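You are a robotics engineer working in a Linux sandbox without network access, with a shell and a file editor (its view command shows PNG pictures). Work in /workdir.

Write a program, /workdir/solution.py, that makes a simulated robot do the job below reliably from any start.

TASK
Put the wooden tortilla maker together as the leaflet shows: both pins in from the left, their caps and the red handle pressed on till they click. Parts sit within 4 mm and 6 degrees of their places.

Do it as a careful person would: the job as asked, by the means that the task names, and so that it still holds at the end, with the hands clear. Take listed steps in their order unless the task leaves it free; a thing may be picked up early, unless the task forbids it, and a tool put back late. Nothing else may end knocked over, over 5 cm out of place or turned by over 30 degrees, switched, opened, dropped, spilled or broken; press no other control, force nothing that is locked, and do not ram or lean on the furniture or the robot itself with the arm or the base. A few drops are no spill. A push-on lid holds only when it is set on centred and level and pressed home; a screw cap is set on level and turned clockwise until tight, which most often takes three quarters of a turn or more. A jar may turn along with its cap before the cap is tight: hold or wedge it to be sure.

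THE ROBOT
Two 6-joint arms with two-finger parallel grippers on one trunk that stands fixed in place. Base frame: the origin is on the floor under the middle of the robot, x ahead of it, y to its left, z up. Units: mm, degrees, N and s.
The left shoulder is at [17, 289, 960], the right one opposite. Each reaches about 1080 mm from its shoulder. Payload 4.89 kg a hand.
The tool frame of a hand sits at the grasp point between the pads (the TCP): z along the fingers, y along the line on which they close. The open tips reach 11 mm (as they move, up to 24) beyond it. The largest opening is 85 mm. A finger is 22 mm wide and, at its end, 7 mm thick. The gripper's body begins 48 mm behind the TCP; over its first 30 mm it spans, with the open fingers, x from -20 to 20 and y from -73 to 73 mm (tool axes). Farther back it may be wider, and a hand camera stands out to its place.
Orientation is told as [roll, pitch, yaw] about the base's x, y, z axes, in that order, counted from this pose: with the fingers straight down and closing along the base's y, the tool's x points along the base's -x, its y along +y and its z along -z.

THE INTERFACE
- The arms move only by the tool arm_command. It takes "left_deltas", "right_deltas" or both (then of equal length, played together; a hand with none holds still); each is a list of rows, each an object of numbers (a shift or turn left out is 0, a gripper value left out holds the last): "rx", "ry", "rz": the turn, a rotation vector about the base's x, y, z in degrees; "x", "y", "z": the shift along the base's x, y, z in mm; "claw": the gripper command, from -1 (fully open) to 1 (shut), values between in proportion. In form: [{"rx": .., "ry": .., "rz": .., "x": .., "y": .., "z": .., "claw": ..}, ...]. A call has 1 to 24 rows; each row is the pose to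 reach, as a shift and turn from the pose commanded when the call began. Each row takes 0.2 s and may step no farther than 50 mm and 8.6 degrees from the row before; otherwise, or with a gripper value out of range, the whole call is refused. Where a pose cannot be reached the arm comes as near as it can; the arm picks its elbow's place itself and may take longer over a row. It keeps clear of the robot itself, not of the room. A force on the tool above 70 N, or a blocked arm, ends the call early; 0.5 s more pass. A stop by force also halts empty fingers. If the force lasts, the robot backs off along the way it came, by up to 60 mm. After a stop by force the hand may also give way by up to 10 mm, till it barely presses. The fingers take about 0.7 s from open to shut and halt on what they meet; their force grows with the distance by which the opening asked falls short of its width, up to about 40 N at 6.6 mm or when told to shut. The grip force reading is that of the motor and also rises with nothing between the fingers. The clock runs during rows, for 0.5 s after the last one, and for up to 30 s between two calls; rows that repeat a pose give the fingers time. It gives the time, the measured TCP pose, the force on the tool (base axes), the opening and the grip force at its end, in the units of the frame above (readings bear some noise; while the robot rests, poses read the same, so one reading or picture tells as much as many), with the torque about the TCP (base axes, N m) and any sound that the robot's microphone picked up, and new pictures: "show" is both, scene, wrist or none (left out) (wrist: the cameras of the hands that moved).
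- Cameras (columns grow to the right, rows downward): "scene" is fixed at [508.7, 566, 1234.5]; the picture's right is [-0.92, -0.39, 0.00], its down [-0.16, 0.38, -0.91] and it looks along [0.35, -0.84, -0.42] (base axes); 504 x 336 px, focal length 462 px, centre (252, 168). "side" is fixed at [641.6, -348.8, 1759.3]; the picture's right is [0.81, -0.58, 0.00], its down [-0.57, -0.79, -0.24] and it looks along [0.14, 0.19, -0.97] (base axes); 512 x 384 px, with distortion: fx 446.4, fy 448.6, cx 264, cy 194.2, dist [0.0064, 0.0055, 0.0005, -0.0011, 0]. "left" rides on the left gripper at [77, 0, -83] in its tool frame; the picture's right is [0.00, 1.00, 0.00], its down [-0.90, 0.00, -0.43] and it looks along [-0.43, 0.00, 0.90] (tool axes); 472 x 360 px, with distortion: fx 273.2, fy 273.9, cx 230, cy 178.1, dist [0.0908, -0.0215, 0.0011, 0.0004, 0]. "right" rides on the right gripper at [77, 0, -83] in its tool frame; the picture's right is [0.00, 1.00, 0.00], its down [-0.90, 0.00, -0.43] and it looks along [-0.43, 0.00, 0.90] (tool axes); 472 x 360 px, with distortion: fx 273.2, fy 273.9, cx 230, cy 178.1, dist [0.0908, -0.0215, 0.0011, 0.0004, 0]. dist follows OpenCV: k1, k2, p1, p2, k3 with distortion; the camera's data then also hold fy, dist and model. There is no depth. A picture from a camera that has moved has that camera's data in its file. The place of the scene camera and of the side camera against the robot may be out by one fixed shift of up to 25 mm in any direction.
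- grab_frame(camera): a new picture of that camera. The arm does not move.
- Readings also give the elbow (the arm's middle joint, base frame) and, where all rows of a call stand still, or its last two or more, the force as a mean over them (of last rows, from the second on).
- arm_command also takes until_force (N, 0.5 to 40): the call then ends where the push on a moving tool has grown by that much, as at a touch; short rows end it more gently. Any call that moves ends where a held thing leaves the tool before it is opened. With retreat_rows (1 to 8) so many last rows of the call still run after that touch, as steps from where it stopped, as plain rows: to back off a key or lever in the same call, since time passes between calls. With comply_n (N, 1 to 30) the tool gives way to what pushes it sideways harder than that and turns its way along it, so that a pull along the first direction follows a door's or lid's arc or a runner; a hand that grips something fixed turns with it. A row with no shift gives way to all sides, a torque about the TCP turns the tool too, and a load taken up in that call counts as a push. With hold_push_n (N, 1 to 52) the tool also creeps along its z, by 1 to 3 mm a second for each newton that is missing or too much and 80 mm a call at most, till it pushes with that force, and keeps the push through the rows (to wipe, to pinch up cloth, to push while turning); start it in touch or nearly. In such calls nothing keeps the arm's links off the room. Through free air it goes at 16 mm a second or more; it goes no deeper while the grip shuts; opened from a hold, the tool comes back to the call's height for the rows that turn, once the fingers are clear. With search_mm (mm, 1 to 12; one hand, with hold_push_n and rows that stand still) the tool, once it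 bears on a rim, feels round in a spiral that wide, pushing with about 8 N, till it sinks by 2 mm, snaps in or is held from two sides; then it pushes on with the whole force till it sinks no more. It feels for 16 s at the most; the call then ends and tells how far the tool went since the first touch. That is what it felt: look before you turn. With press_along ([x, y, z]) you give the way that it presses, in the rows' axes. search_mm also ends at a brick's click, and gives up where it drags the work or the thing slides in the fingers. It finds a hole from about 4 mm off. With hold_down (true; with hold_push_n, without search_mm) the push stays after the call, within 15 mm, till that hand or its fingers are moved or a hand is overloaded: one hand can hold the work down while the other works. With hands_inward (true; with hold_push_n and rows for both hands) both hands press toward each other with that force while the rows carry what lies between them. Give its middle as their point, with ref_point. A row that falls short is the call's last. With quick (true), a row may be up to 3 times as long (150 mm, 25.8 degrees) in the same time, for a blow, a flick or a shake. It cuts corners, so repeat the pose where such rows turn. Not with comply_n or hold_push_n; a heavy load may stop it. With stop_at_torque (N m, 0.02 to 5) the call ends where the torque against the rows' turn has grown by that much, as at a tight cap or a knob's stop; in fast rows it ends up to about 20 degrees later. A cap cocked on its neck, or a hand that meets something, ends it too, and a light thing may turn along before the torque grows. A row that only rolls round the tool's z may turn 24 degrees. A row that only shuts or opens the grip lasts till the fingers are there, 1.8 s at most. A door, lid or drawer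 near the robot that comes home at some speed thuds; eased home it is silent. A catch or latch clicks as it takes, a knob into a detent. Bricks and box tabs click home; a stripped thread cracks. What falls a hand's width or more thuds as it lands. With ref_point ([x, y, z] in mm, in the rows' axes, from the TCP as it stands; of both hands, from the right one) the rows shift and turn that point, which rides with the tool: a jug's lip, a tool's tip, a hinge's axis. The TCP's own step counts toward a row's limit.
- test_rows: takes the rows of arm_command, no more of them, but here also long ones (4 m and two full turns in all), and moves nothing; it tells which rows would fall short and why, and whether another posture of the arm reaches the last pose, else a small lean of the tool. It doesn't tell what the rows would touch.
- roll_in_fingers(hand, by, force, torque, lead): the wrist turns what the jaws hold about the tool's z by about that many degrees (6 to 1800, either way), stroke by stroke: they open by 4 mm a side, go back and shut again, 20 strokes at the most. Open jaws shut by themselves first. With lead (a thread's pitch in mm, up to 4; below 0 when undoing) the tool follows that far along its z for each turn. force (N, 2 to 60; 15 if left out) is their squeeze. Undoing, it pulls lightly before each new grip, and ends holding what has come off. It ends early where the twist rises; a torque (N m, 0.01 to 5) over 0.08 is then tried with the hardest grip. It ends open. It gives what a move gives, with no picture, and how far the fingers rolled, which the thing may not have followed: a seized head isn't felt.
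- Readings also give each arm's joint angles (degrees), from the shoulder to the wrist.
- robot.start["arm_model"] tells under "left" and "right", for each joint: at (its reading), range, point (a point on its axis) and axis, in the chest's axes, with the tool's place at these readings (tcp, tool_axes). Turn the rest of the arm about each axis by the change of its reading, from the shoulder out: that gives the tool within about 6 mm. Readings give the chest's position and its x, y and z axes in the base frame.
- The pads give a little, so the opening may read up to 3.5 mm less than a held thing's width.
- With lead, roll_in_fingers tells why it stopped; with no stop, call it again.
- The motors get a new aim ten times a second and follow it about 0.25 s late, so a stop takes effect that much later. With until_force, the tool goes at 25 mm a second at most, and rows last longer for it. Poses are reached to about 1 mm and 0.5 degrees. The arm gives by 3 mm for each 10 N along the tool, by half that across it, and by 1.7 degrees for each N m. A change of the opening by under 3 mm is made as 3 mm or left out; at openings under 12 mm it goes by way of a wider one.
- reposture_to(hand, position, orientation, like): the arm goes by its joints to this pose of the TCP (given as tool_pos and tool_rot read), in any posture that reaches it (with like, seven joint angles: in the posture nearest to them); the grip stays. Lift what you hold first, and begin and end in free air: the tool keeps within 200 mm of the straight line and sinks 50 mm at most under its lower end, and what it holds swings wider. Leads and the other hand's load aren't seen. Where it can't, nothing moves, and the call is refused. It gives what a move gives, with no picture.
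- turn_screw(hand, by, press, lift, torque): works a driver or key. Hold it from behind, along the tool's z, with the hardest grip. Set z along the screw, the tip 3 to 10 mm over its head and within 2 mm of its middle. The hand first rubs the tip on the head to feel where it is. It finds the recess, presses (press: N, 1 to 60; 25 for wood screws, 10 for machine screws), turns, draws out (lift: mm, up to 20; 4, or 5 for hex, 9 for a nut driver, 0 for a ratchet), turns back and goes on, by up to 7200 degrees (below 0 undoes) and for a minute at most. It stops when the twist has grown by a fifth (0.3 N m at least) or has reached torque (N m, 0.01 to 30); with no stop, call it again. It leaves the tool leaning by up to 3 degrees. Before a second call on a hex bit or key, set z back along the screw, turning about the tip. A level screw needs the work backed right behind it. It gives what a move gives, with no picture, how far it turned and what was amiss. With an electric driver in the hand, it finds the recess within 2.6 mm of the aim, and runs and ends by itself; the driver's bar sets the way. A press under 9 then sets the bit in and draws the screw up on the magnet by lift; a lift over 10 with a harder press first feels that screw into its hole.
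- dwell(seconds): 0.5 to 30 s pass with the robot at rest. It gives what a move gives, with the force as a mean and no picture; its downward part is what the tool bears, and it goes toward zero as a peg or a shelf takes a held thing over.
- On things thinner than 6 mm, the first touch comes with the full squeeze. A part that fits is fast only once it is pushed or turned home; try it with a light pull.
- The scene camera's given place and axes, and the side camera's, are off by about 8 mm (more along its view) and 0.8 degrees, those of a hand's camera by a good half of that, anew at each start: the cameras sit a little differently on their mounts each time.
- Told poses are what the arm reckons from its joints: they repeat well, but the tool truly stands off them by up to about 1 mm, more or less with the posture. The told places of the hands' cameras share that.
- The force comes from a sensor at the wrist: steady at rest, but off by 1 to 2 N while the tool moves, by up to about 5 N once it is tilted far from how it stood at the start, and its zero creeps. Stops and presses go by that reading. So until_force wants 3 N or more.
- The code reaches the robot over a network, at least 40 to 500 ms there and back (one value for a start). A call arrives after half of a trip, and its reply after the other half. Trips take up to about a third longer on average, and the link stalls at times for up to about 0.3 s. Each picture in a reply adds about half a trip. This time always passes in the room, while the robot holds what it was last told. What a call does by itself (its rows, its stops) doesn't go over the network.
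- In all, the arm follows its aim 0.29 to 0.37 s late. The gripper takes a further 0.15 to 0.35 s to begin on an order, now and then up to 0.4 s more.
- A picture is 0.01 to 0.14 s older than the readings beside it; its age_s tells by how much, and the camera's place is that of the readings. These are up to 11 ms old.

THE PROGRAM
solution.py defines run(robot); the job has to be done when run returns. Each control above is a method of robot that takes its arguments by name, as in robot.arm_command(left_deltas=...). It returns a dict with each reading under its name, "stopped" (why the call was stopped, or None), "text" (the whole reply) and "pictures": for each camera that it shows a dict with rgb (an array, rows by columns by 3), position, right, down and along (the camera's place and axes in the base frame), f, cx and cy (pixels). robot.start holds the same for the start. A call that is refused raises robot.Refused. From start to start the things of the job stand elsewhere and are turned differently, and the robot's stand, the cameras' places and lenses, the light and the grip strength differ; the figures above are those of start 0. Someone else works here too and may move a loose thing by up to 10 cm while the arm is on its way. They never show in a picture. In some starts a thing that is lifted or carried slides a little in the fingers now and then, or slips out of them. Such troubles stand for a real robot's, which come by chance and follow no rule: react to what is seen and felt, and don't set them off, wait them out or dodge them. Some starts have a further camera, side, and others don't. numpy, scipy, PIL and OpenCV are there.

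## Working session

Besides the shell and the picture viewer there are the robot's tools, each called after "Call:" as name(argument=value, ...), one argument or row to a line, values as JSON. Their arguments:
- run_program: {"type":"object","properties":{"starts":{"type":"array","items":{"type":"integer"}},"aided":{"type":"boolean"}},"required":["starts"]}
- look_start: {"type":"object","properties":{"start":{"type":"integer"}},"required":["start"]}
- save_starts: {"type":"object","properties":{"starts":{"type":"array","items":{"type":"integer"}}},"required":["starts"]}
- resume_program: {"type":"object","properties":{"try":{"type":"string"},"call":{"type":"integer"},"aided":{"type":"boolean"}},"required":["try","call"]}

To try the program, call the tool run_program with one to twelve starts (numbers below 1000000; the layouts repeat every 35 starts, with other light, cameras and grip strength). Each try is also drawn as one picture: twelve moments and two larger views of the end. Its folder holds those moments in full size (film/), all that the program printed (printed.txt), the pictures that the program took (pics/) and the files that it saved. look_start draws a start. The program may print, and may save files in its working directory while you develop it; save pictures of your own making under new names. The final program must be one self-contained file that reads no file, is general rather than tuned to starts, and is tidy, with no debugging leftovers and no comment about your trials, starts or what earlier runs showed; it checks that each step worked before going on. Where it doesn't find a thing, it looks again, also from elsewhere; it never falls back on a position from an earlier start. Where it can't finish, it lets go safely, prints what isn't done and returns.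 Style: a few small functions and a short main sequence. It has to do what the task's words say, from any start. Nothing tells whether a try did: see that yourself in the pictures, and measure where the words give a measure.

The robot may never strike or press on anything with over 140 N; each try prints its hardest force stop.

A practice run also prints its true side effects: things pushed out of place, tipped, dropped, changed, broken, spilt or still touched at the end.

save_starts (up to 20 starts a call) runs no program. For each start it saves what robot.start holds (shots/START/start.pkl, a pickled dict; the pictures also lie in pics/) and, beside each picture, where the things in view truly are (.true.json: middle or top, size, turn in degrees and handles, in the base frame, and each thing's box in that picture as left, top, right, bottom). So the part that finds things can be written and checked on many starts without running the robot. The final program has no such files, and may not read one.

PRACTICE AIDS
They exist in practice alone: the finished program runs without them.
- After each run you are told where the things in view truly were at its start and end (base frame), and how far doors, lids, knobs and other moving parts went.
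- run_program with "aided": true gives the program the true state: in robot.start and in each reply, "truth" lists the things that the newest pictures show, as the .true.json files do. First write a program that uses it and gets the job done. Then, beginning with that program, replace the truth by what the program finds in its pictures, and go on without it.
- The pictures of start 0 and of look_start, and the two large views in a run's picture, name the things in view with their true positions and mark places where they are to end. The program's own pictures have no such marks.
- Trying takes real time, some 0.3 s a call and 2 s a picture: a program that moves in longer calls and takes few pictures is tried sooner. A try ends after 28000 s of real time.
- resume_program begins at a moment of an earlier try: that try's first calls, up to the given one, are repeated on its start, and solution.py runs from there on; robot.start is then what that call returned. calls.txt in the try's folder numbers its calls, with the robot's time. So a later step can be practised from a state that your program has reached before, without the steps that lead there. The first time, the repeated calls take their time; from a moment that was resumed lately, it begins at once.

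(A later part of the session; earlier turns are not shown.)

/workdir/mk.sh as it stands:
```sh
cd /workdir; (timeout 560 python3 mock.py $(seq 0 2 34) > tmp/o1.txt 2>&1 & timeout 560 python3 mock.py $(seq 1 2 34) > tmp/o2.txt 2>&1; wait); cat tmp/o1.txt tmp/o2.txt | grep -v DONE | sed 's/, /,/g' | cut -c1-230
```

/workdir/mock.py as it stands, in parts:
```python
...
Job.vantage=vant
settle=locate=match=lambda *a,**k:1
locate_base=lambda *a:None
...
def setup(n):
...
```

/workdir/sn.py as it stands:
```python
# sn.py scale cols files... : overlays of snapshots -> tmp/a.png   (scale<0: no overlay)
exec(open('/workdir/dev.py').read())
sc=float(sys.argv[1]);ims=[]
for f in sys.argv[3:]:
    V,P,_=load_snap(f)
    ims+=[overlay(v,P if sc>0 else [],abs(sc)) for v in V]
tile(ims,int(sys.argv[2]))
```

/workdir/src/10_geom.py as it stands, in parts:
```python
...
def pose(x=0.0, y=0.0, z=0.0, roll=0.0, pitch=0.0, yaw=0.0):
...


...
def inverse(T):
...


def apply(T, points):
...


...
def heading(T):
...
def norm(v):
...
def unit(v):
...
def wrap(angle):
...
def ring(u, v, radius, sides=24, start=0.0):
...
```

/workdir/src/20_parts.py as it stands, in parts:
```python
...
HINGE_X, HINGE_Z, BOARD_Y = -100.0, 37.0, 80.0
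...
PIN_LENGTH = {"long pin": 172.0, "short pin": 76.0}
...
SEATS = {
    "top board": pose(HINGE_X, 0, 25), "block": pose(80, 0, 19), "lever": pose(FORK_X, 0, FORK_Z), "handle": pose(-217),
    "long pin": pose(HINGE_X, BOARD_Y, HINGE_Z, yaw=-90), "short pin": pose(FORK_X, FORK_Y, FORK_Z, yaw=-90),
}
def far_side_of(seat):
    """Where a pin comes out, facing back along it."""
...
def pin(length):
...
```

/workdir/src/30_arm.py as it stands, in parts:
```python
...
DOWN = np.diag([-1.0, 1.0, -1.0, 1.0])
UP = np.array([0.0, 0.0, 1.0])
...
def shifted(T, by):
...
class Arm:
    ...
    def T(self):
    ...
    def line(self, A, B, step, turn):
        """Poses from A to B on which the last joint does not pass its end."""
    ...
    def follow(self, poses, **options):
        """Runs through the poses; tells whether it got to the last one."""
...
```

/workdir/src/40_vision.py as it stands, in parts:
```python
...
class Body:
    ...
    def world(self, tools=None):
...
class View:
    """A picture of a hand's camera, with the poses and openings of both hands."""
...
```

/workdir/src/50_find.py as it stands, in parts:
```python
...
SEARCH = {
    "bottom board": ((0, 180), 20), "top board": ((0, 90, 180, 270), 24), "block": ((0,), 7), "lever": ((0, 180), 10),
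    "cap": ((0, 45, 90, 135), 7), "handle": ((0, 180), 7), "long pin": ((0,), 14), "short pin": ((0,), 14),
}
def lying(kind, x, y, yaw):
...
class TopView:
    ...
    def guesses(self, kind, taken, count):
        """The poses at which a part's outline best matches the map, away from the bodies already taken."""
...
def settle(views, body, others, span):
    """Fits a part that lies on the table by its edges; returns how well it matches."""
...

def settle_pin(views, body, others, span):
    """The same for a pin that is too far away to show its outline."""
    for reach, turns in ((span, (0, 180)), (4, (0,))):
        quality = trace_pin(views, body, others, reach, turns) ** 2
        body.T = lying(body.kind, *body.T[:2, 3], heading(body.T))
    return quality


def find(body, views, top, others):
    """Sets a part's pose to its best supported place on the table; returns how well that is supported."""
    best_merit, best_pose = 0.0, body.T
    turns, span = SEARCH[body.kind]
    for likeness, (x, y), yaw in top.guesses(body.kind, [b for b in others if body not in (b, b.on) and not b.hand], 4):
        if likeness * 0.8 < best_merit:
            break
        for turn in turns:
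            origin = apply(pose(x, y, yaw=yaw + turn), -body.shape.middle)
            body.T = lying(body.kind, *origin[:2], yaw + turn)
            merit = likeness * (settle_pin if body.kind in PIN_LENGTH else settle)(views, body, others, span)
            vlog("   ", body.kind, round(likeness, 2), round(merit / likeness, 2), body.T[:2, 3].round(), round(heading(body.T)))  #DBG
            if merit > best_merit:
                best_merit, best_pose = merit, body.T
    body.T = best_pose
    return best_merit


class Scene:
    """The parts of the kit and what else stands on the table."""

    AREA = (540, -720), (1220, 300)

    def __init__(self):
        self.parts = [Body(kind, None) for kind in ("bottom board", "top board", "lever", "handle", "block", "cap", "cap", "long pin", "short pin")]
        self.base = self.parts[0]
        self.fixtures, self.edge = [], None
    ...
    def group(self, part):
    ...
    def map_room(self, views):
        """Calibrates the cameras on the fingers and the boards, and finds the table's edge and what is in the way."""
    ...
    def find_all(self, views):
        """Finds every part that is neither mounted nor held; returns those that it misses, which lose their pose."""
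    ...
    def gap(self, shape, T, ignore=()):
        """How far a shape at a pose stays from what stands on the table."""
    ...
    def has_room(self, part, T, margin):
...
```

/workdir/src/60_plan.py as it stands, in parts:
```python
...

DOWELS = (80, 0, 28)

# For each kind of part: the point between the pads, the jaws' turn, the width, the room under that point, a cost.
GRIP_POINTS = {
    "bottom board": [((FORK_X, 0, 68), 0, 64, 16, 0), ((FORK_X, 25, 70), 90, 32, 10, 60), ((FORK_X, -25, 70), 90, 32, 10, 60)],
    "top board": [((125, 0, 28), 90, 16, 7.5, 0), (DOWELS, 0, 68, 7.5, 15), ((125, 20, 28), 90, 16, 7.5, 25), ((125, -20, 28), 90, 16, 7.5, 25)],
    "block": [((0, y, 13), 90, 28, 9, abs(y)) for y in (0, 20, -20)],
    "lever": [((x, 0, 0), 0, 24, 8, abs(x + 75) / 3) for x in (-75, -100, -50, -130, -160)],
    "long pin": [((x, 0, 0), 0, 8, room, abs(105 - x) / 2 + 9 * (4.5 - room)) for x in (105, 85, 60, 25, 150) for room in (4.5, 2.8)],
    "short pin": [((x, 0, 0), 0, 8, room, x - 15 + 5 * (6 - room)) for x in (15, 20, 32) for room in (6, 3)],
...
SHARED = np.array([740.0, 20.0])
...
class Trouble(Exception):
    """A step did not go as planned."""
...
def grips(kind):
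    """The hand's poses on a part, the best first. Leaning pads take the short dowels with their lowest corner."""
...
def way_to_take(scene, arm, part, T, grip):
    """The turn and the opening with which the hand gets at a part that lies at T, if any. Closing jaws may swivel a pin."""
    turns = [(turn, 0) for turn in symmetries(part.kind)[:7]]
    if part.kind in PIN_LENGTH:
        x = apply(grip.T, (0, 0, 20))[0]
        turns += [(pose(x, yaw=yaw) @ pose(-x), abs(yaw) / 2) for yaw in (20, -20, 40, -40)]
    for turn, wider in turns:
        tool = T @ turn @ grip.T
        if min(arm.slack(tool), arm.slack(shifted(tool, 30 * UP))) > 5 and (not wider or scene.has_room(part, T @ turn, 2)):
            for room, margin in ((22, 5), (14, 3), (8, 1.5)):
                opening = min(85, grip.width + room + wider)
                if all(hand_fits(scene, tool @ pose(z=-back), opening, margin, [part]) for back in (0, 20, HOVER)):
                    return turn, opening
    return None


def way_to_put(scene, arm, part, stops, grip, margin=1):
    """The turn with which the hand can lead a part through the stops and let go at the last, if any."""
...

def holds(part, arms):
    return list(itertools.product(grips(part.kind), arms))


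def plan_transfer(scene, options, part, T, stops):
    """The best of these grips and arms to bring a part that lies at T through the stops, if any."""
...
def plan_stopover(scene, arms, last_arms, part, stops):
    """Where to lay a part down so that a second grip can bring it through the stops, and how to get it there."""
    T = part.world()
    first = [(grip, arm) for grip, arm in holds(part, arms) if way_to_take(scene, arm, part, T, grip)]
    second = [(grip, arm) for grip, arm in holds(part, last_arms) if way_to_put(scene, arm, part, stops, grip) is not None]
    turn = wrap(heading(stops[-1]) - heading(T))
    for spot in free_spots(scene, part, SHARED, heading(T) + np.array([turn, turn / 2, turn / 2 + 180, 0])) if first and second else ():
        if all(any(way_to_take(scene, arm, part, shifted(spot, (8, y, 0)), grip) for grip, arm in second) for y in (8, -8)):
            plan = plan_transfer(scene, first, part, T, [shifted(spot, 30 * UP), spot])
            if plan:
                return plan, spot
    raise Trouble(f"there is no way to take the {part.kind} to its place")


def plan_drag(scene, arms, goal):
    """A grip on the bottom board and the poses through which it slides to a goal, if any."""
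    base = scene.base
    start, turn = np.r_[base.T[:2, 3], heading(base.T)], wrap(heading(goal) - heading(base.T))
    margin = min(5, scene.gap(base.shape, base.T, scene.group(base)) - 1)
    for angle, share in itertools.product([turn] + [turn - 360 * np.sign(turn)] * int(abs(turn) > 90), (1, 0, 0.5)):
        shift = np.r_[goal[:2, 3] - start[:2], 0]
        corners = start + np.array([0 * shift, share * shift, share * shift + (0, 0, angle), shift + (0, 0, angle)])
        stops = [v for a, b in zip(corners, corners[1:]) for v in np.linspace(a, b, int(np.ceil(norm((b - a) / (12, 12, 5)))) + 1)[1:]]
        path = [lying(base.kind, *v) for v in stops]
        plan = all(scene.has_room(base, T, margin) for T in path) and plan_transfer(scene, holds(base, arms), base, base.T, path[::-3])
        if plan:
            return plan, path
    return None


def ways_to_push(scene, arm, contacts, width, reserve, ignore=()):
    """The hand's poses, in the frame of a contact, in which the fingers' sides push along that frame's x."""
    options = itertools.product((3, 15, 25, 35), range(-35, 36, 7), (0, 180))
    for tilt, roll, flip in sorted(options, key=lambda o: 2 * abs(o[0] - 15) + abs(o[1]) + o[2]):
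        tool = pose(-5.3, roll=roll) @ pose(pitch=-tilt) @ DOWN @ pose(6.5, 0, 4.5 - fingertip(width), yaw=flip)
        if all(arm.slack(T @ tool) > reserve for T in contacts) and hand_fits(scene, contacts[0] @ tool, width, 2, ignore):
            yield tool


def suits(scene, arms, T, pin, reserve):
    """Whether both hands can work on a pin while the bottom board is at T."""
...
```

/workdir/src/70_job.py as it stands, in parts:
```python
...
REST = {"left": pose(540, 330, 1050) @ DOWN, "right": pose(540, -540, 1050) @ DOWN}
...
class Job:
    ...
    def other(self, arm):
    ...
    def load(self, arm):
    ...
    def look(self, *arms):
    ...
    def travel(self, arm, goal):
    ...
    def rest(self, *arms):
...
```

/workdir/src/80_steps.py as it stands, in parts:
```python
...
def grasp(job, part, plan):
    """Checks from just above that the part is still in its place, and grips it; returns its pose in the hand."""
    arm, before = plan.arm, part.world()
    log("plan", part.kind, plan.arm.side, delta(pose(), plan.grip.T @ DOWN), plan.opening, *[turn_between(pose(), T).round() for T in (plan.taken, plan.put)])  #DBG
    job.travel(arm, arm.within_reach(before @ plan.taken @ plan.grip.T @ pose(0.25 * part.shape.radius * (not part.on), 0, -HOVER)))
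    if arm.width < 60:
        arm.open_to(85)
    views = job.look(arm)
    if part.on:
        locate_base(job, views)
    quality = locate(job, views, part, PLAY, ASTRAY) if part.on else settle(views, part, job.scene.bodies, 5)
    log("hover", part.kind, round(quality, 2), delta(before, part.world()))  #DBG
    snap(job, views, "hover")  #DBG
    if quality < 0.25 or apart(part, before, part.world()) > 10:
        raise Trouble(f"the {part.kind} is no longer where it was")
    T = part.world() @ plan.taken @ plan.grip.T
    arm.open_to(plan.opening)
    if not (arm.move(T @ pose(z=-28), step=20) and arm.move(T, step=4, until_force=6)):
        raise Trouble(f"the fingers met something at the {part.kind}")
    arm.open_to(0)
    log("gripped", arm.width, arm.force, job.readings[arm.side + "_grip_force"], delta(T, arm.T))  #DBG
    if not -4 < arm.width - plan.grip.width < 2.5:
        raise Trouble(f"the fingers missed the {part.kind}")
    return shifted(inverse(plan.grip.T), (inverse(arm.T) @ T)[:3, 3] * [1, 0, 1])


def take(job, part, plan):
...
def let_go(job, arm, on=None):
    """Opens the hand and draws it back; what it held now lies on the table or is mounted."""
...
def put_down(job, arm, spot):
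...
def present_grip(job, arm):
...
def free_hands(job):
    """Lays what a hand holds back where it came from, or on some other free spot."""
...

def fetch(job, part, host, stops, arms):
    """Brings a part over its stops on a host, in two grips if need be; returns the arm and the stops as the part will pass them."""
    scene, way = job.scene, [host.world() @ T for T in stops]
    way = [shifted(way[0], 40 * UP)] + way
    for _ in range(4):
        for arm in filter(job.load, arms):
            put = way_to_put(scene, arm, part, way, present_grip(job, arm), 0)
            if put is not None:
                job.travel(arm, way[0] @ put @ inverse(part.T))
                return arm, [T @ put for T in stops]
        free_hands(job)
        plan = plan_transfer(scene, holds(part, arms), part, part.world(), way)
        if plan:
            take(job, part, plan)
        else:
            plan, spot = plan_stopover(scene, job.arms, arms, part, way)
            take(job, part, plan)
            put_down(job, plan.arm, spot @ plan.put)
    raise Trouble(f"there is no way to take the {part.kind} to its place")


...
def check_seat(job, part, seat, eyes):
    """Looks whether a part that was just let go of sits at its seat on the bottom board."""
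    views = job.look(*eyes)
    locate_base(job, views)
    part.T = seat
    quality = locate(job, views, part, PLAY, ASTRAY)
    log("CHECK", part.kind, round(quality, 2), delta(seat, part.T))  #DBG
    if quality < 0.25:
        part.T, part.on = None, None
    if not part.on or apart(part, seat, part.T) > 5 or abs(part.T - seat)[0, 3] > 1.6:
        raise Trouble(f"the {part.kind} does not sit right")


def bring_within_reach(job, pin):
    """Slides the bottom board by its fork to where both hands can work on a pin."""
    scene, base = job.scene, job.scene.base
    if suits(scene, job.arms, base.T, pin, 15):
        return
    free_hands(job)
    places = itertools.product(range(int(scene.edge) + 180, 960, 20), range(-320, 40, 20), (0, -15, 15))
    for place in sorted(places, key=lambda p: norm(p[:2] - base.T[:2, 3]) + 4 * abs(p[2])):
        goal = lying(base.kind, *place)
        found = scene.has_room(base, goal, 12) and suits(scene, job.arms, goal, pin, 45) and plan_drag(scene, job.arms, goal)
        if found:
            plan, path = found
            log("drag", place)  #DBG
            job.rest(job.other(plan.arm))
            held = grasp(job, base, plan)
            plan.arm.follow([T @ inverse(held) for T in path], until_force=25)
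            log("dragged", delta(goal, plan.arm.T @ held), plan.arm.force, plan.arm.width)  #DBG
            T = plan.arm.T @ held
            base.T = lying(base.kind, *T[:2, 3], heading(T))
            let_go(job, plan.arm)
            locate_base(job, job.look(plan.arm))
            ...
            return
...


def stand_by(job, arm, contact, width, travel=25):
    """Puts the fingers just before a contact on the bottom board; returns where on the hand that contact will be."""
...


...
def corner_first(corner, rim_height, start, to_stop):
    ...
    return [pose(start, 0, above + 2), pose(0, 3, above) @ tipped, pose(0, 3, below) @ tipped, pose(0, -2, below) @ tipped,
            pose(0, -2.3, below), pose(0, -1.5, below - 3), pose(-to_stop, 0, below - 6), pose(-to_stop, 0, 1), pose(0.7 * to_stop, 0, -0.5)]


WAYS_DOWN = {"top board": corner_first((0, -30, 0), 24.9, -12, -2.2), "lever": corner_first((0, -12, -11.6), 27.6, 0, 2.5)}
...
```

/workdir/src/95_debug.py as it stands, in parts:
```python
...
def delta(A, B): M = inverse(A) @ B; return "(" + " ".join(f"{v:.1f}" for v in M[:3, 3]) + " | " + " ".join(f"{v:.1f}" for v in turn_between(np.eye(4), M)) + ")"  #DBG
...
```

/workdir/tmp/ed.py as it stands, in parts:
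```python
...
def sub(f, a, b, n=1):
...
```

```bash
cd /workdir && python3 sn.py 1.5 2 runs/025_start55/s001_hover.pkl runs/025_start55/s002_hover.pkl && python3 - <<'E'
import pickle
for n in (1,2):
    vs,ps,tr=pickle.load(open(f'/workdir/runs/025_start55/s00{n}_hover.pkl','rb'))
    print([ (t['centre'],t['yaw'],t['tilt']) for t in tr if t['name']=='top board'])
E
cat tmp/det.py; cat tmp/ed.py
```

```text
[([841.0, 0.0, 757.0], 110.0, 0)]
[([831.0, -4.0, 757.0], 110.0, 0)]
exec(open('dev.py').read())
VERB=len(sys.argv)>1;ims=[]
for d in sorted(glob.glob('runs/007_start'+(sys.argv[1] if VERB else '*'))):
    V,B=load_survey(d);t0=time.time()
    st=pickle.load(open('shots/%s/start.pkl'%d.split('start')[1],'rb'))
    for v in V:
        s=v.side;C=inverse(pose(*st[s+'_tool_pos'],*st[s+'_tool_rot'])@DOWN)@View(st['pictures'][s],s,0,{},{}).told;v.tools[s]=v.told@inverse(C)
    S=Scene();S.map_room(V);S.find_all(V);F=[p for p in S.parts if p.T is not None]
    print(d[14:],f'{time.time()-t0:.0f}s',' '.join(f'{b.kind[:3]} {err(b,B)}({match(V,b,F):.2f})' for b in F).replace('(0.','(.'),S.fixtures[0].T[0,3])
    top=TopView(V,*S.AREA);im=np.dstack([top.light*150+128]*3)
    for b in S.bodies:
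        m=top.covered([b]);im[grown(m,3)&~m]=(255,0,0)
    ims.append(im[::-1,::-1])
tile(ims,4)
import sys
def sub(f, a, b, n=1):
    p='/workdir/src/'+f; s=open(p).read()
    assert s.count(a)>=1 and (n==0 or s.count(a)==n), (f, a, s.count(a))
    open(p,'w').write(s.replace(a,b))
```

View /workdir/tmp/a.png

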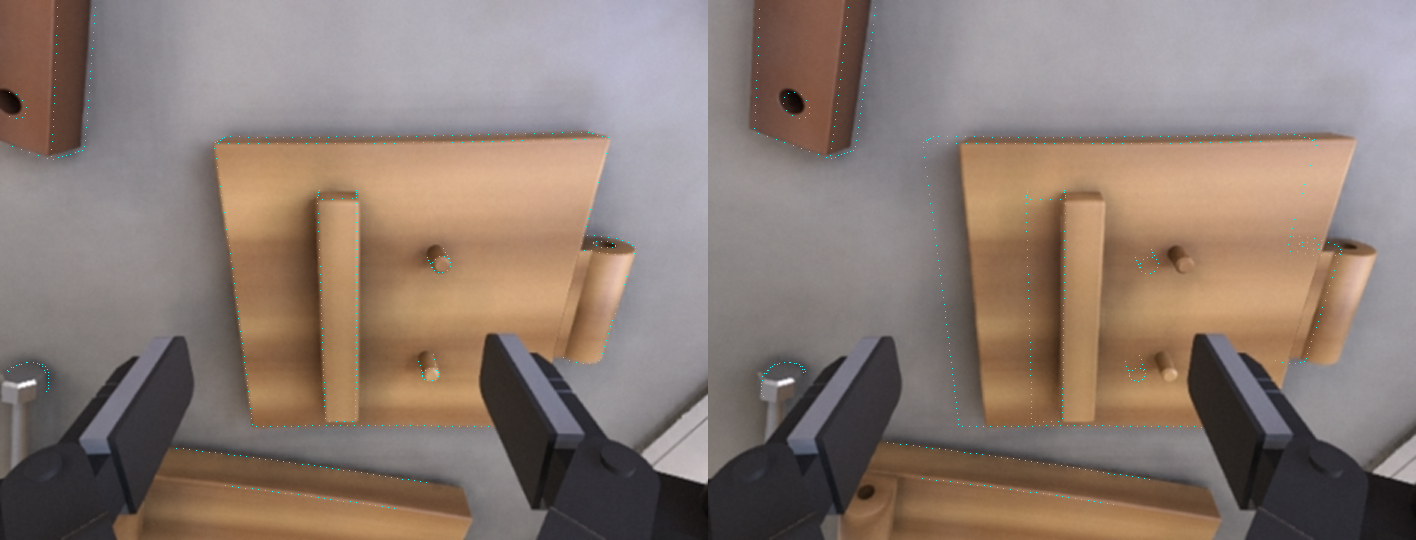

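```bash
cd /workdir && cat >> dev.py <<'E'
def pic_views(run,names,mounts=None):
    st=pickle.load(open('/workdir/shots/0/start.pkl','rb'));V=[]
    M=mounts or {'left':np.zeros(6),'right':np.zeros(6)}
    for n in names:
        p=json.load(open(f'/workdir/runs/{run}/pics/{n}.json'));p['rgb']=cv2.imread(f'/workdir/runs/{run}/pics/{n}.png')[...,::-1];s=n.split('_')[1]
        C=inverse(pose(*st[s+'_tool_pos'],*st[s+'_tool_rot'])@DOWN)@View(st['pictures'][s],s,0,{},{}).told
        v=View(p,s,M[s],dict(REST),{a:85 for a in M});v.tools[s]=v.told@inverse(C);V.append(v)
    return V
def surveys(run):
    import os,re
    N=sorted((f[:-5] for f in os.listdir(f'/workdir/runs/{run}/pics') if f.endswith('.json') and not f.startswith('000') and 'true' not in f),key=lambda n:int(n.split('_')[0]))
    return [N[m.start():m.end()] for m in re.finditer('rrrrrlll',''.join(n.split('_')[1][0] for n in N))]
E
cat > tmp/e.py <<'E'
exec(open('/workdir/tmp/ed.py').read())
sub('50_find.py','''def settle_pin(''','''def settle_around(views, body, others, span):
    """The same, begun anew from all sides for as long as the match is poor and that makes it better."""
    best = settle(views, body, others, span), body.T
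    for x, y in [(-14, 0), (14, 0), (0, -14), (0, 14)] * 2:
        if best[0] < 0.5:
            body.T = best[1] @ pose(x, y)
            best = max(best, (settle(views, body, others, 10), body.T), key=lambda found: found[0])
    body.T = best[1]
    return best[0]


def settle_pin(''')
sub('50_find.py','''        for turn in turns:
            origin = apply(pose(x, y, yaw=yaw + turn), -body.shape.middle)
            body.T = lying(body.kind, *origin[:2], yaw + turn)
            merit = likeness * (settle_pin if body.kind in PIN_LENGTH else settle)(views, body, others, span)
            vlog("   ", body.kind, round(likeness, 2), round(merit / likeness, 2), body.T[:2, 3].round(), round(heading(body.T)))  #DBG
            if merit > best_merit:
                best_merit, best_pose = merit, body.T
    body.T = best_pose
    return best_merit
''','''        for turn in turns:
            origin = apply(pose(x, y, yaw=yaw + turn), -body.shape.middle)
            body.T = lying(body.kind, *origin[:2], yaw + turn)
            merit = likeness * (settle_pin if body.kind in PIN_LENGTH else settle)(views, body, others, span)
            vlog("   ", body.kind, round(likeness, 2), round(merit / likeness, 2), body.T[:2, 3].round(), round(heading(body.T)))  #DBG
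            if merit > best_merit:
                best_merit, best_likeness, best_pose = merit, likeness, body.T
    body.T = best_pose
    if best_merit and body.kind not in PIN_LENGTH:
        return best_likeness * settle_around(views, body, others, 5)
    return best_merit
''')
sub('50_find.py','best_merit, best_pose = 0.0, body.T','best_merit, best_likeness, best_pose = 0.0, 0.0, body.T')
E
python3 tmp/e.py; cat > tmp/sv.py <<'E'
exec(open('/workdir/dev.py').read())
run=sys.argv[1];S=surveys(run);sc=Scene();M={'left':np.zeros(6),'right':np.zeros(6)}
sc.map_room(pic_views(run,S[0],M))
def log(*a): print(*a[1:],end='; ')
def truth_error(p): return "" if p.T is None else (*p.T[:2, 3].round().astype(int).tolist(), round(heading(p.T)))
if len(sys.argv)>3:
    def vlog(*a):
        if sys.argv[3] in a[1]: print(*a)
t0=time.time();V=pic_views(run,S[int(sys.argv[2])],M);sc.find_all(V);print(time.time()-t0)
E
python3 tmp/sv.py 025_start55 1 top
```

```text
bottom board 0.59 (829, -220, 8);     top board 0.65 0.43 [729. -41.] 20
    top board 0.65 0.3 [850. -98.] 110
    top board 0.65 0.44 [893.  20.] -160
    top board 0.65 0.33 [784.  83.] -70
top board 0.51 (908, 25, -160); lever 0.61 (942, -373, 2); handle 0.66 (708, -452, 102); block 0.79 (654, 62, -1); cap 0.59 (662, -386, 101); cap 0.55 (702, -389, 124); long pin 0.6 (655, -129, -89); short pin 0.51 (901, -442, -60); 11.294573068618774
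```

```bash
cd /workdir && python3 - <<'E'
s=open('/workdir/src/50_find.py').read()
a=s.index('def find(body');b=s.index('class Scene')
s=s[:a]+'''def find(body, views, top, others):
    """Sets a part's pose to its best supported place on the table; returns how well that is supported."""
    found, (turns, span), is_pin = [(0.0, 0.0, body.T)], SEARCH[body.kind], body.kind in PIN_LENGTH

    def rank(likeness, quality):
        vlog("   ", body.kind, round(likeness, 2), round(quality, 2), body.T[:2, 3].round(), round(heading(body.T)))  #DBG
        found.append((likeness * quality, likeness, body.T))
        found.sort(key=lambda entry: -entry[0])

    for likeness, (x, y), yaw in top.guesses(body.kind, [b for b in others if body not in (b, b.on) and not b.hand], 4):
        for turn in turns if 0.8 * likeness > found[0][0] else ():
            body.T = lying(body.kind, *apply(pose(x, y, yaw=yaw + turn), -body.shape.middle)[:2], yaw + turn)
            rank(likeness, (settle_pin if is_pin else settle)(views, body, others, span))
    for _, likeness, body.T in found[:4]:
        if not is_pin and found[0][0] < 0.5 * likeness:
            rank(likeness, settle_around(views, body, others, 5))
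    body.T = found[0][2]
    return found[0][0]


'''+s[b:]
open('/workdir/src/50_find.py','w').write(s)
E
python3 tmp/sv.py 025_start55 1 top; grep -hE "hover" runs/02[15]*/log.txt | sed 's/^\[[0-9]*\] hover //; s/ (.*//' | sort | awk '{k=$1; if(NF==3)k=$1" "$2; a[k]=a[k]" "$NF} END{for(k in a)print k":"a[k]}'
```

```text
bottom board 0.6 (829, -220, 8);     top board 0.65 0.43 [729. -41.] 20
    top board 0.65 0.3 [850. -98.] 110
    top board 0.65 0.44 [893.  20.] -160
    top board 0.65 0.33 [784.  83.] -70
    top board 0.65 0.79 [908.  25.] -160
top board 0.51 (908, 25, -160); lever 0.61 (942, -373, 2); handle 0.66 (708, -452, 102); block 0.79 (654, 62, -1); cap 0.59 (662, -386, 101); cap 0.55 (702, -389, 124); long pin 0.6 (655, -129, -89); short pin 0.51 (901, -442, -60); 10.566403865814209
cap: 0.66 0.67 0.68 0.69 0.7 0.71 0.71 0.73 0.75 0.75 0.77 0.77 0.78 0.81 0.81
top board: 0.33 0.34 0.35 0.35 0.37 0.61 0.62 0.62 0.62 0.63 0.64 0.68 0.69 0.7 0.7 0.71 0.71 0.72 0.72 0.73 0.74 0.75 0.76 0.76 0.77 0.78 0.8
block: 0.68 0.8 0.81 0.86 0.86 0.87 0.87 0.88 0.9
short pin: 0.1 0.32 0.32 0.44 0.46 0.5 0.53 0.56 0.57 0.6 0.62 0.62 0.63
bottom board: 0.47 0.49 0.56 0.56 0.59 0.6 0.63 0.63 0.63 0.65 0.66 0.68 0.68 0.69 0.72 0.73
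long pin: 0.62 0.63 0.65 0.69 0.73 0.76 0.76 0.78 0.78 0.81 0.82
lever: 0.77 0.8 0.8 0.8 0.8 0.8 0.8 0.8 0.81 0.81 0.81 0.81 0.82 0.82 0.83 0.83 0.84 0.84 0.84
handle: 0.83 0.85 0.89 0.9 0.91 0.92
```

```bash
cd /workdir && cat > tmp/e.py <<'E'
exec(open('/workdir/tmp/ed.py').read())
sub('80_steps.py','abs(part.T - seat)[0, 3] > 1.6','abs(part.T - seat)[0, 3] > 2.6')
sub('80_steps.py','pose(0.7 * to_stop, 0, -0.5)','pose(0.4 * to_stop, 0, -0.5)')
sub('80_steps.py','else settle(views, part, job.scene.bodies, 5)','else settle_around(views, part, job.scene.bodies, 5)')
E
python3 tmp/e.py; cat > tmp/cov.py <<'E'
# how often has the planner no way after a part was moved?
import sys;a=sys.argv[1:];sys.argv=sys.argv[:1]
exec(open('/workdir/mock.py').read())
rng=np.random.default_rng(int(a[0]));cnt=collections.Counter();bad=[]
for n in range(int(a[0]),35,2):
    job=setup(n);S=job.scene;base,top,lever,handle,block,c1,c2,lp,sp=S.parts
    if abs(heading(base.T))>90: continue
    def stops(p):
        if p in(top,lever): return [SEATS[p.kind]@T for T in WAYS_DOWN[p.kind]],job.arms
        if p is block: s=SEATS['top board']@SEATS['block'];return [shifted(s,22*UP),s],job.arms
        if p in(lp,sp): s=SEATS[p.kind];l=PIN_LENGTH[p.kind];return [s@pose(-l-20),s@pose(42-l)],[job.left]
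        if p is handle: s=SEATS['lever']@SEATS['handle'];return [s@pose(-33),s],[job.right]
        s=far_side_of(SEATS['long pin'])@pose(-9);return [s@pose(-18),s],[job.right]
    for p in (top,lp,c1,block,lever,sp,handle):
        T0=p.T;st,arms=stops(p)
        if p in(lp,lever):
            try: bring_within_reach(job,lp if p is lp else sp)
            except Trouble as e: print(n,e)
        way=[base.T@T for T in st];way=[shifted(way[0],40*UP)]+way;k=0
        for _ in range(60):
            r,w=rng.uniform(30,100),rng.uniform(0,6.28);m=p.shape.middle
            T=shifted(T0@pose(*m,yaw=rng.uniform(-20,20))@pose(*-m),(r*np.cos(w),r*np.sin(w),0));T=lying(p.kind,*T[:2,3],heading(T))
            if not S.has_room(p,T,8): continue
            p.T=T;k+=1;cnt[p.kind]+=1
            if not plan_transfer(S,holds(p,arms),p,T,way):
                try: ok=plan_stopover(S,job.arms,arms,p,way)
                except Trouble: ok=None
                if not ok and 'plan_tug' in globals(): ok=plan_tug(S,job.arms,p);cnt['tug']+=bool(ok)
                if not ok: cnt['no '+p.kind]+=1;bad.append((n,p.kind,*apply(T,m)[:2].round().astype(int).tolist(),round(heading(T)),round(S.gap(p.shape,T,[p]))))
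            if k==6: break
        p.T=st[-1] if p in(top,block,lever) else pose(z=-200);p.on=base
print(dict(cnt));print(bad)
E
(timeout 550 python3 tmp/cov.py 0 > tmp/o1.txt 2>&1 & timeout 550 python3 tmp/cov.py 1 > tmp/o2.txt 2>&1; wait); cat tmp/o1.txt tmp/o2.txt | sed 's/, /,/g' | cut -c1-1500
```

```text
{'top board': 79,'long pin': 90,'cap': 90,'block': 90,'lever': 90,'short pin': 90,'handle': 90,'no block': 1,'no long pin': 1,'no cap': 1,'no short pin': 5,'no lever': 1}
[(2,'block',850,69,100,17),(12,'long pin',785,-239,-81,8),(12,'cap',753,-389,49,8),(14,'short pin',1093,-469,-78,8),(20,'lever',807,-332,8,15),(28,'short pin',1065,-386,-101,10),(28,'short pin',1063,-423,-93,16),(28,'short pin',1092,-545,-104,22),(30,'short pin',1078,-504,-92,22)]
{'top board': 91,'long pin': 96,'cap': 96,'block': 96,'lever': 96,'short pin': 96,'handle': 96,'no short pin': 1,'no cap': 2,'no lever': 2,'no long pin': 1,'no block': 1}
[(3,'short pin',1127,-458,-144,11),(19,'cap',760,-403,81,9),(21,'lever',788,-313,-1,21),(21,'lever',795,-321,-2,22),(29,'long pin',732,-197,-98,12),(29,'cap',733,-439,58,8),(29,'block',746,79,94,14)]
```

```bash
cd /workdir && cat > tmp/e.py <<'E'
exec(open('/workdir/tmp/ed.py').read())
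def repl(f,start,end,new):
    p='/workdir/src/'+f;s=open(p).read();a=s.index(start);b=s.index(end,a+1) if end else len(s);open(p,'w').write(s[:a]+new+s[b:])
repl('60_plan.py','def plan_drag','def ways_to_push','''def plan_drag(scene, arms, part, goal):
    """A grip on a part and the poses through which it slides to a goal, if any. Shuffling it lengthwise eases the twist on the grip."""
    start, turn = np.r_[part.T[:2, 3], heading(part.T)], wrap(heading(goal) - heading(part.T))
    margin = min(5, scene.gap(part.shape, part.T, scene.group(part)) - 1)
    for shuffle, angle, share in itertools.product((1.2, 0.6), [turn] + [turn - 360 * np.sign(turn)] * int(abs(turn) > 90), (1, 0, 0.5)):
        shift = np.r_[goal[:2, 3] - start[:2], 0]
        corners = start + np.array([0 * shift, share * shift, share * shift + (0, 0, angle), shift + (0, 0, angle)])
        stops = [lying(part.kind, *v) for a, b in zip(corners, corners[1:]) for v in np.linspace(a, b, int(np.ceil(norm((b - a) / (10, 10, 5)))) + 1)[1:]]
        sideways = [abs(apply(inverse(A) @ B, (HINGE_X, 0, 0))[1]) for A, B in zip(stops, stops[1:] + [goal])]
        path = [T @ pose(shuffle * way * (-1) ** i) for i, (T, way) in enumerate(zip(stops, sideways))]
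        plan = path and all(scene.has_room(part, T, margin) for T in path) and plan_transfer(scene, holds(part, arms, np.inf), part, part.T, path[::-3])
        if plan:
            return plan, [T @ plan.put for T in path]
    return None


''')
sub('60_plan.py','''def holds(part, arms):
    return list(itertools.product(grips(part.kind), arms))''','''def holds(part, arms, limit=NO_LIFT):
    return [(grip, arm) for grip in grips(part.kind) if grip.cost < limit for arm in arms]''')
sub('60_plan.py','DOWELS = (80, 0, 28)\n','DOWELS = (80, 0, 28)\nNO_LIFT = 300\n')
sub('60_plan.py','''    "top board": [((125, 0, 28), 90, 16, 7.5, 0), (DOWELS, 0, 68, 7.5, 15), ((125, 20, 28), 90, 16, 7.5, 25), ((125, -20, 28), 90, 16, 7.5, 25)],
    "block": [((0, y, 13), 90, 28, 9, abs(y)) for y in (0, 20, -20)],
    "lever": [((x, 0, 0), 0, 24, 8, abs(x + 75) / 3) for x in (-75, -100, -50, -130, -160)],
''','''    "top board": [((125, y, 28), 90, 16, 7.5, cost) for y, cost in ((0, 0), (20, 25), (-20, 25), (48, NO_LIFT), (-48, NO_LIFT))]
    + [(DOWELS, 0, 68, 7.5, 15), ((-4, 0, 12), 0, 60, 8, NO_LIFT)],
    "block": [((0, y, 13), 90, 28, 9, abs(y) ** 2 / 20) for y in (0, 20, -20, 38, -38)],
    "lever": [((x, 0, 0), 0, 24, 8, abs(x + 75) / 3) for x in (-75, -100, -50, -130, -160)] + [((-5, 0, 0), 0, 24, 8, NO_LIFT), ((-204, 0, 0), 0, 14, 8, NO_LIFT)],
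''')
sub('60_plan.py','''Closing jaws may swivel a pin."""''','''Closing jaws may swivel a light, long part."""''')
sub('60_plan.py','''    if part.kind in PIN_LENGTH:
        x = apply(grip.T, (0, 0, 20))[0]
        turns += [(pose(x, yaw=yaw) @ pose(-x), abs(yaw) / 2) for yaw in (20, -20, 40, -40)]
''','''    if part.kind in (*PIN_LENGTH, "lever", "block") and not part.on:
        centre = pose(*apply(grip.T, (0, 0, 20)))
        turns += [(centre @ pose(yaw=yaw) @ inverse(centre), abs(yaw) * (0.42 + grip.width / 100)) for yaw in (20, -20, 40, -40)]
''')
sub('60_plan.py','''    raise Trouble(f"there is no way to take the {part.kind} to its place")
''','''    return None
''')
sub('60_plan.py','and how to get it there."""','and how to get it there, if any."""')
repl('80_steps.py','def fetch','def aim','''def slide(job, part, goals):
    """Slides a part over the table to the first of the goals that it can get to; tells whether there is one."""
    for plan, path in filter(None, (plan_drag(job.scene, job.arms, part, goal) for goal in goals)):
        arm = plan.arm
        log("drag", delta(pose(), path[-1]), part.kind)  #DBG
        job.rest(job.other(arm))
        held = grasp(job, part, plan)
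        tools = [arm.aimed] + [T @ inverse(held) for T in path]
        arrived = arm.follow([T for A, B in zip(tools, tools[1:]) for T in arm.line(A, B, 40, 8)], until_force=30)
        log("dragged", delta(path[-1], arm.T @ held), arm.force, arm.width)  #DBG
        T = arm.T @ held
        part.T = lying(part.kind, *T[:2, 3], heading(T))
        let_go(job, arm)
        quality = settle_around(job.look(arm), part, job.scene.bodies, 15)
        log("slid", round(quality, 2), delta(T, part.T))  #DBG
        if not arrived or quality < 0.4:
            raise Trouble(f"the {part.kind} did not slide all the way")
        return True
    return False


def make_way(job, part):
    """Slides a part that cannot be lifted where it lies toward both hands, or else the bottom board away from it."""
    scene, base, middle = job.scene, job.scene.base, apply(part.T, part.shape.middle)[:2]
    shifts = [np.r_[shift, 0] for radius in (40, 80) for shift in ring(0, 0, radius, 12)]
    nearer = (shifted(part.T, shift) for shift in sorted(shifts, key=lambda s: norm(middle + s[:2] - SHARED)))
    away = (shifted(base.T, shift) for shift in shifts if unit(shift[:2]) @ unit(base.T[:2, 3] - middle) > 0.4)
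    return any(slide(job, thing, (T for T in goals if scene.has_room(thing, T, 12))) for thing, goals in ((part, nearer), (base, away)))


def fetch(job, part, host, stops, arms):
    """Brings a part over its stops on a host, in two grips if need be; returns the arm and the stops as the part will pass them."""
    for _ in range(5):
        way = [shifted(host.world() @ stops[0], 40 * UP)] + [host.world() @ T for T in stops]
        for arm in filter(job.load, arms):
            put = way_to_put(job.scene, arm, part, way, present_grip(job, arm), 0)
            if put is not None:
                job.travel(arm, way[0] @ put @ inverse(part.T))
                return arm, [T @ put for T in stops]
        free_hands(job)
        if plan := plan_transfer(job.scene, holds(part, arms), part, part.world(), way):
            take(job, part, plan)
        elif stopover := plan_stopover(job.scene, job.arms, arms, part, way):
            plan, spot = stopover
            take(job, part, plan)
            put_down(job, plan.arm, spot @ plan.put)
        elif part.on or not make_way(job, part):
            break
    raise Trouble(f"there is no way to take the {part.kind} to its place")


''')
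repl('80_steps.py','def bring_within_reach','def stand_by','''def bring_within_reach(job, pin):
    """Slides the bottom board by its fork to where both hands can work on a pin."""
    scene, base = job.scene, job.scene.base
    places = list(itertools.product(range(int(scene.edge) + 180, 960, 20), range(-320, 40, 20), (0, -15, 15)))
    for _ in range(4):
        if suits(scene, job.arms, base.T, pin, 15):
            return
        free_hands(job)
        goals = (lying(base.kind, *place) for place in sorted(places, key=lambda p: norm(p[:2] - base.T[:2, 3]) + 4 * abs(p[2])))
        if not slide(job, base, (T for T in goals if scene.has_room(base, T, 12) and suits(scene, job.arms, T, pin, 45))):
            break
    raise Trouble("there is no room to work on the bottom board")


''')
E
cat >> tmp/ed.py <<'E'
def repl(f,start,end,new):
    p='/workdir/src/'+f;s=open(p).read();a=s.index(start);b=s.index(end,a+1) if end else len(s);open(p,'w').write(s[:a]+new+s[b:])
E
python3 tmp/e.py; sed -i 's/^settle=locate=match=/settle=settle_around=locate=match=/' mock.py; python3 --version; bash mk.sh | sed 's/ 740.0 | 0.0 0.0//g; s/\.0//g' | cut -c1-150
```

```text
Python 3.13.15
0 2 6s 559 toR loL caR blR drag (830 -140 0) boR leR shR shL caR haR
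2 2 7s 591 toR loL caR blR drag (850 -120 0) boR leR shR shL caR haR
4 2 6s 565 toR loL caR blR drag (830 -140 0) boR leR shR shL caR haR
6 2 6s 564 toR loL caR blR drag (830 -140 0) boR leR shR shL caR haR
8 2 5s 564 toR loL caR blR drag (800 -200 -0) boR leR shR shL caR haR
10 2 6s 564 toR loL caR blR drag (800 -200 0) boR leR shR shL caR haR
12 2 6s 562 toR loL caR blR drag (830 -140 0) boR leR shR shL caR haR
14 2 6s 562 toR loL caR blR drag (830 -140 0) boR leR shR shL caR haR
16 2 6s 571 toR loL caR blR drag (830 -140 -0) boR leR shR shL caR haR
18 2 7s 594 toL toR loL caR blR drag (830 -140 -0) boR leR shR shL caR NOVIEW haR
20 2 6s 578 toR loL caR blR leR shR shL caR haR
22 2 5s 555 toR loL caR blR drag (800 -200 0) boR leR shR shL caR haR
24 2 5s 548 toR loL caR blR leR shR shL caR haR
26 2 7s 616 toR NOVIEW drag (870 -200 -0) boR loL caR blR drag (830 -140 0) boR leR shR shL caR haR
28 2 6s 566 toR loL caR blR drag (850 -120 0) boR leR shR shL caR haR
30 2 7s 587 toR drag (930 -280 0) boR loL caR blR drag (830 -140 -0) boR leR shR shL caR haR
32 2 7s 587 toR NOVIEW drag (890 -260 0) boR loL caR blR drag (830 -140 0) boR leR shR shL caR NOVIEW haR
34 2 6s 614 toL toR drag (900 -200 0) boR loL caR blR drag (840 -140 -0) boR leR shR shL caR haR
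1 2 6s 596 toL toR loL caR blR drag (830 -140 0) boR leR shR shL caR haR
3 2 6s 597 toR loL caR blR drag (850 -120 0) boR leR shR shL caR haR
5 2 5s 563 toR loL caR blR drag (780 -220 0) boR leR shR shL caR haR
7 2 7s 577 toR loL caR blR NOVIEW drag (830 -140 -0) boR leR shR shL caR haR
9 2 7s 564 toR loL caR blR drag (830 -140 0) boR leR shR shL caR haR
11 2 5s 558 toR loL caR blR drag (780 -220 0) boR leR shR shL caR haR
13 2 5s 561 toR loL caR blR drag (830 -140 0) boR leR shR shL caR haR
15 2 8s 635 toL toR NOVIEW drag (910 -200 -0) boR loL caR blR drag (830 -140 -0) boR leR shR shL caR haR
17 2 6s 561 toR loL caR blR drag (850 -120 0) boR leR shR shL caR haR
19 2 5s 571 toR loL caR blR drag (780 -220 0) boR leR shR shL caR haR
21 2 5s 556 toR loL caR blR drag (800 -200 0) boR leR shR shL caR haR
23 2 5s 570 toR loL caR blR drag (800 -200 0) boR leR shR shL caR haR
25 2 6s 564 toR loL caR blR drag (830 -140 0) boR leR shR shL caR haR
27 2 5s 571 toR loL caR blR drag (830 -140 0) boR leR shR shL caR haR
29 2 6s 553 toR loL caR blR drag (830 -140 -0) boR leR shR shL caR NOVIEW haR
31 2 6s 575 toR loL caR blR drag (830 -140 0) boR leR shR shL caR haR
33 2 6s 590 toR loL caR blR drag (850 -120 0) boR leR shR shL caR haR
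```

```bash
cd /workdir && cat tmp/pz.py; python3 tr.py runs/025_start42/s*longpin.pkl runs/025_start61/s*longpin.pkl | sed 's/bottom board[^|]*|//' | cut -c1-200; grep -hE "plan long|locate long" runs/025_start42/log.txt runs/025_start61/log.txt | cut -c1-150;  grep -hE "locate (long|short|cap|handle|block)" runs/02[15]*/log.txt | sed 's/^\[[0-9]*\]   locate //; s/ (.*//' | sort | awk '{k=$1; a[k]=a[k]" "$NF} END{for(k in a)print k":"a[k]}'
```

```text
exec(open('/workdir/dev.py').read())
ims=[]
for f in sys.argv[1:]:
    V,P,tr=load_snap(f);p=[b for b in P if b.hand][0]
    if len(V)<2: continue
    v=V[1];T=v.place_of(p);L=PIN_LENGTH[p.kind]
    r=unit(np.cross(T[:3,0],v.camera[:3,3]-T[:3,3]))
    x,y=np.meshgrid(np.arange(-25,195,.25),np.arange(-20,20,.25))
    pts=apply(T,np.stack([x,0*x,0*x],-1))+y[...,None]*r*-np.sign(r[2])
    im=v.sample(v.project(pts));im=(np.clip(im/255,0,1)**.7*255)
    sh=v.shows(apply(T,np.outer(x[0],[1,0,0])),P,but=p)&(x[0]>0)&(x[0]<L)
    for k in (64,96): im[k,sh&(np.arange(len(sh))%12<2)]=(0,255,0)
    im[-2:]=0
    ims.append(im)
tile(ims,2)
s007_longpin  long pin* true [749.0, -49.0, 814.0] yaw -76.0 tilt 86 err [-1.   3.6  4.3] h -75.6
s008_longpin  long pin* true [749.0, -49.0, 772.0] yaw -93.0 tilt 90 err [-2.2  5.8  0.1] h -75.8
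s009_longpin  long pin* true [750.0, -54.0, 778.0] yaw -147.0 tilt 90 err [-1.3  6.3 -0.9] h -75.8
s015_longpin  long pin* true [805.0, 66.0, 814.0] yaw -92.0 tilt 85 err [0.3 1.8 5.2] h -94.3
s016_longpin  long pin* true [805.0, 67.0, 772.0] yaw -88.0 tilt 86 err [0.  1.5 4.9] h -94.5
[122] plan long pin left (101.3 0.0 21.0 | 0.0 -10.0 0.0) 30 [0. 0. 0.] [0. 0. 0.]
[143]   locate long pin 0.17 (0.1 -0.0 -0.1 | 0.0 -0.3 0.0) 0.64 (2.3 -0.1 -3.8 | -0.1 -4.4 -0.1)
[147]   locate long pin 0.12 (0.1 -0.0 0.3 | 0.0 -0.1 -0.0) 0.58 (3.4 -0.0 4.4 | -0.1 -0.2 0.3)
[150]   locate long pin 0.72 (-0.0 -0.0 0.3 | 0.0 -0.1 0.0) 0.72 (-5.6 0.2 1.2 | 0.0 0.1 -0.3)
[472] plan long pin left (101.3 0.0 21.0 | 0.0 -10.0 0.0) 30 [0. 0. 0.] [0. 0. 0.]
[502]   locate long pin 0.15 (-0.3 0.0 -0.2 | -0.0 -0.0 -0.0) 0.38 (-1.0 0.1 -2.9 | 0.1 -1.8 0.3)
[506]   locate long pin 0.39 (-0.2 -0.0 0.4 | 0.0 0.0 0.2) 0.29 (-0.4 0.1 0.4 | 0.1 0.3 0.6)
cap: 0.49 0.52 0.58 0.58 0.59 0.59 0.60 0.60 0.61 0.61 0.61 0.61 0.62 0.63 0.64 0.64 0.64 0.64 0.64 0.65 0.65 0.65 0.65 0.66 0.66 0.66 0.68 0.69 0.72 0.73
block: 0.65 0.66 0.67 0.68 0.68 0.69 0.69 0.69 0.69 0.70 0.71 0.71 0.71 0.73 0.73 0.74 0.74 0.74 0.75 0.76 0.76 0.76 0.76 0.78 0.79 0.79 0.80
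short: 0.39 0.39 0.41 0.59 0.60 0.61 0.61 0.64 0.65 0.68 0.72 0.72
long: 0.12 0.15 0.17 0.39 0.65 0.66 0.71 0.72 0.72 0.72 0.73 0.74 0.75 0.76 0.76 0.78 0.78 0.80 0.81 0.81 0.81 0.81
handle: 0.74 0.76 0.78 0.78 0.80 0.80 0.80 0.81 0.81 0.81 0.83 0.84 0.84
```

```bash
cd /workdir && python3 sn.py 1.6 2 runs/025_start42/s009_longpin.pkl runs/025_start61/s016_longpin.pkl
```

```text
(no output)
```

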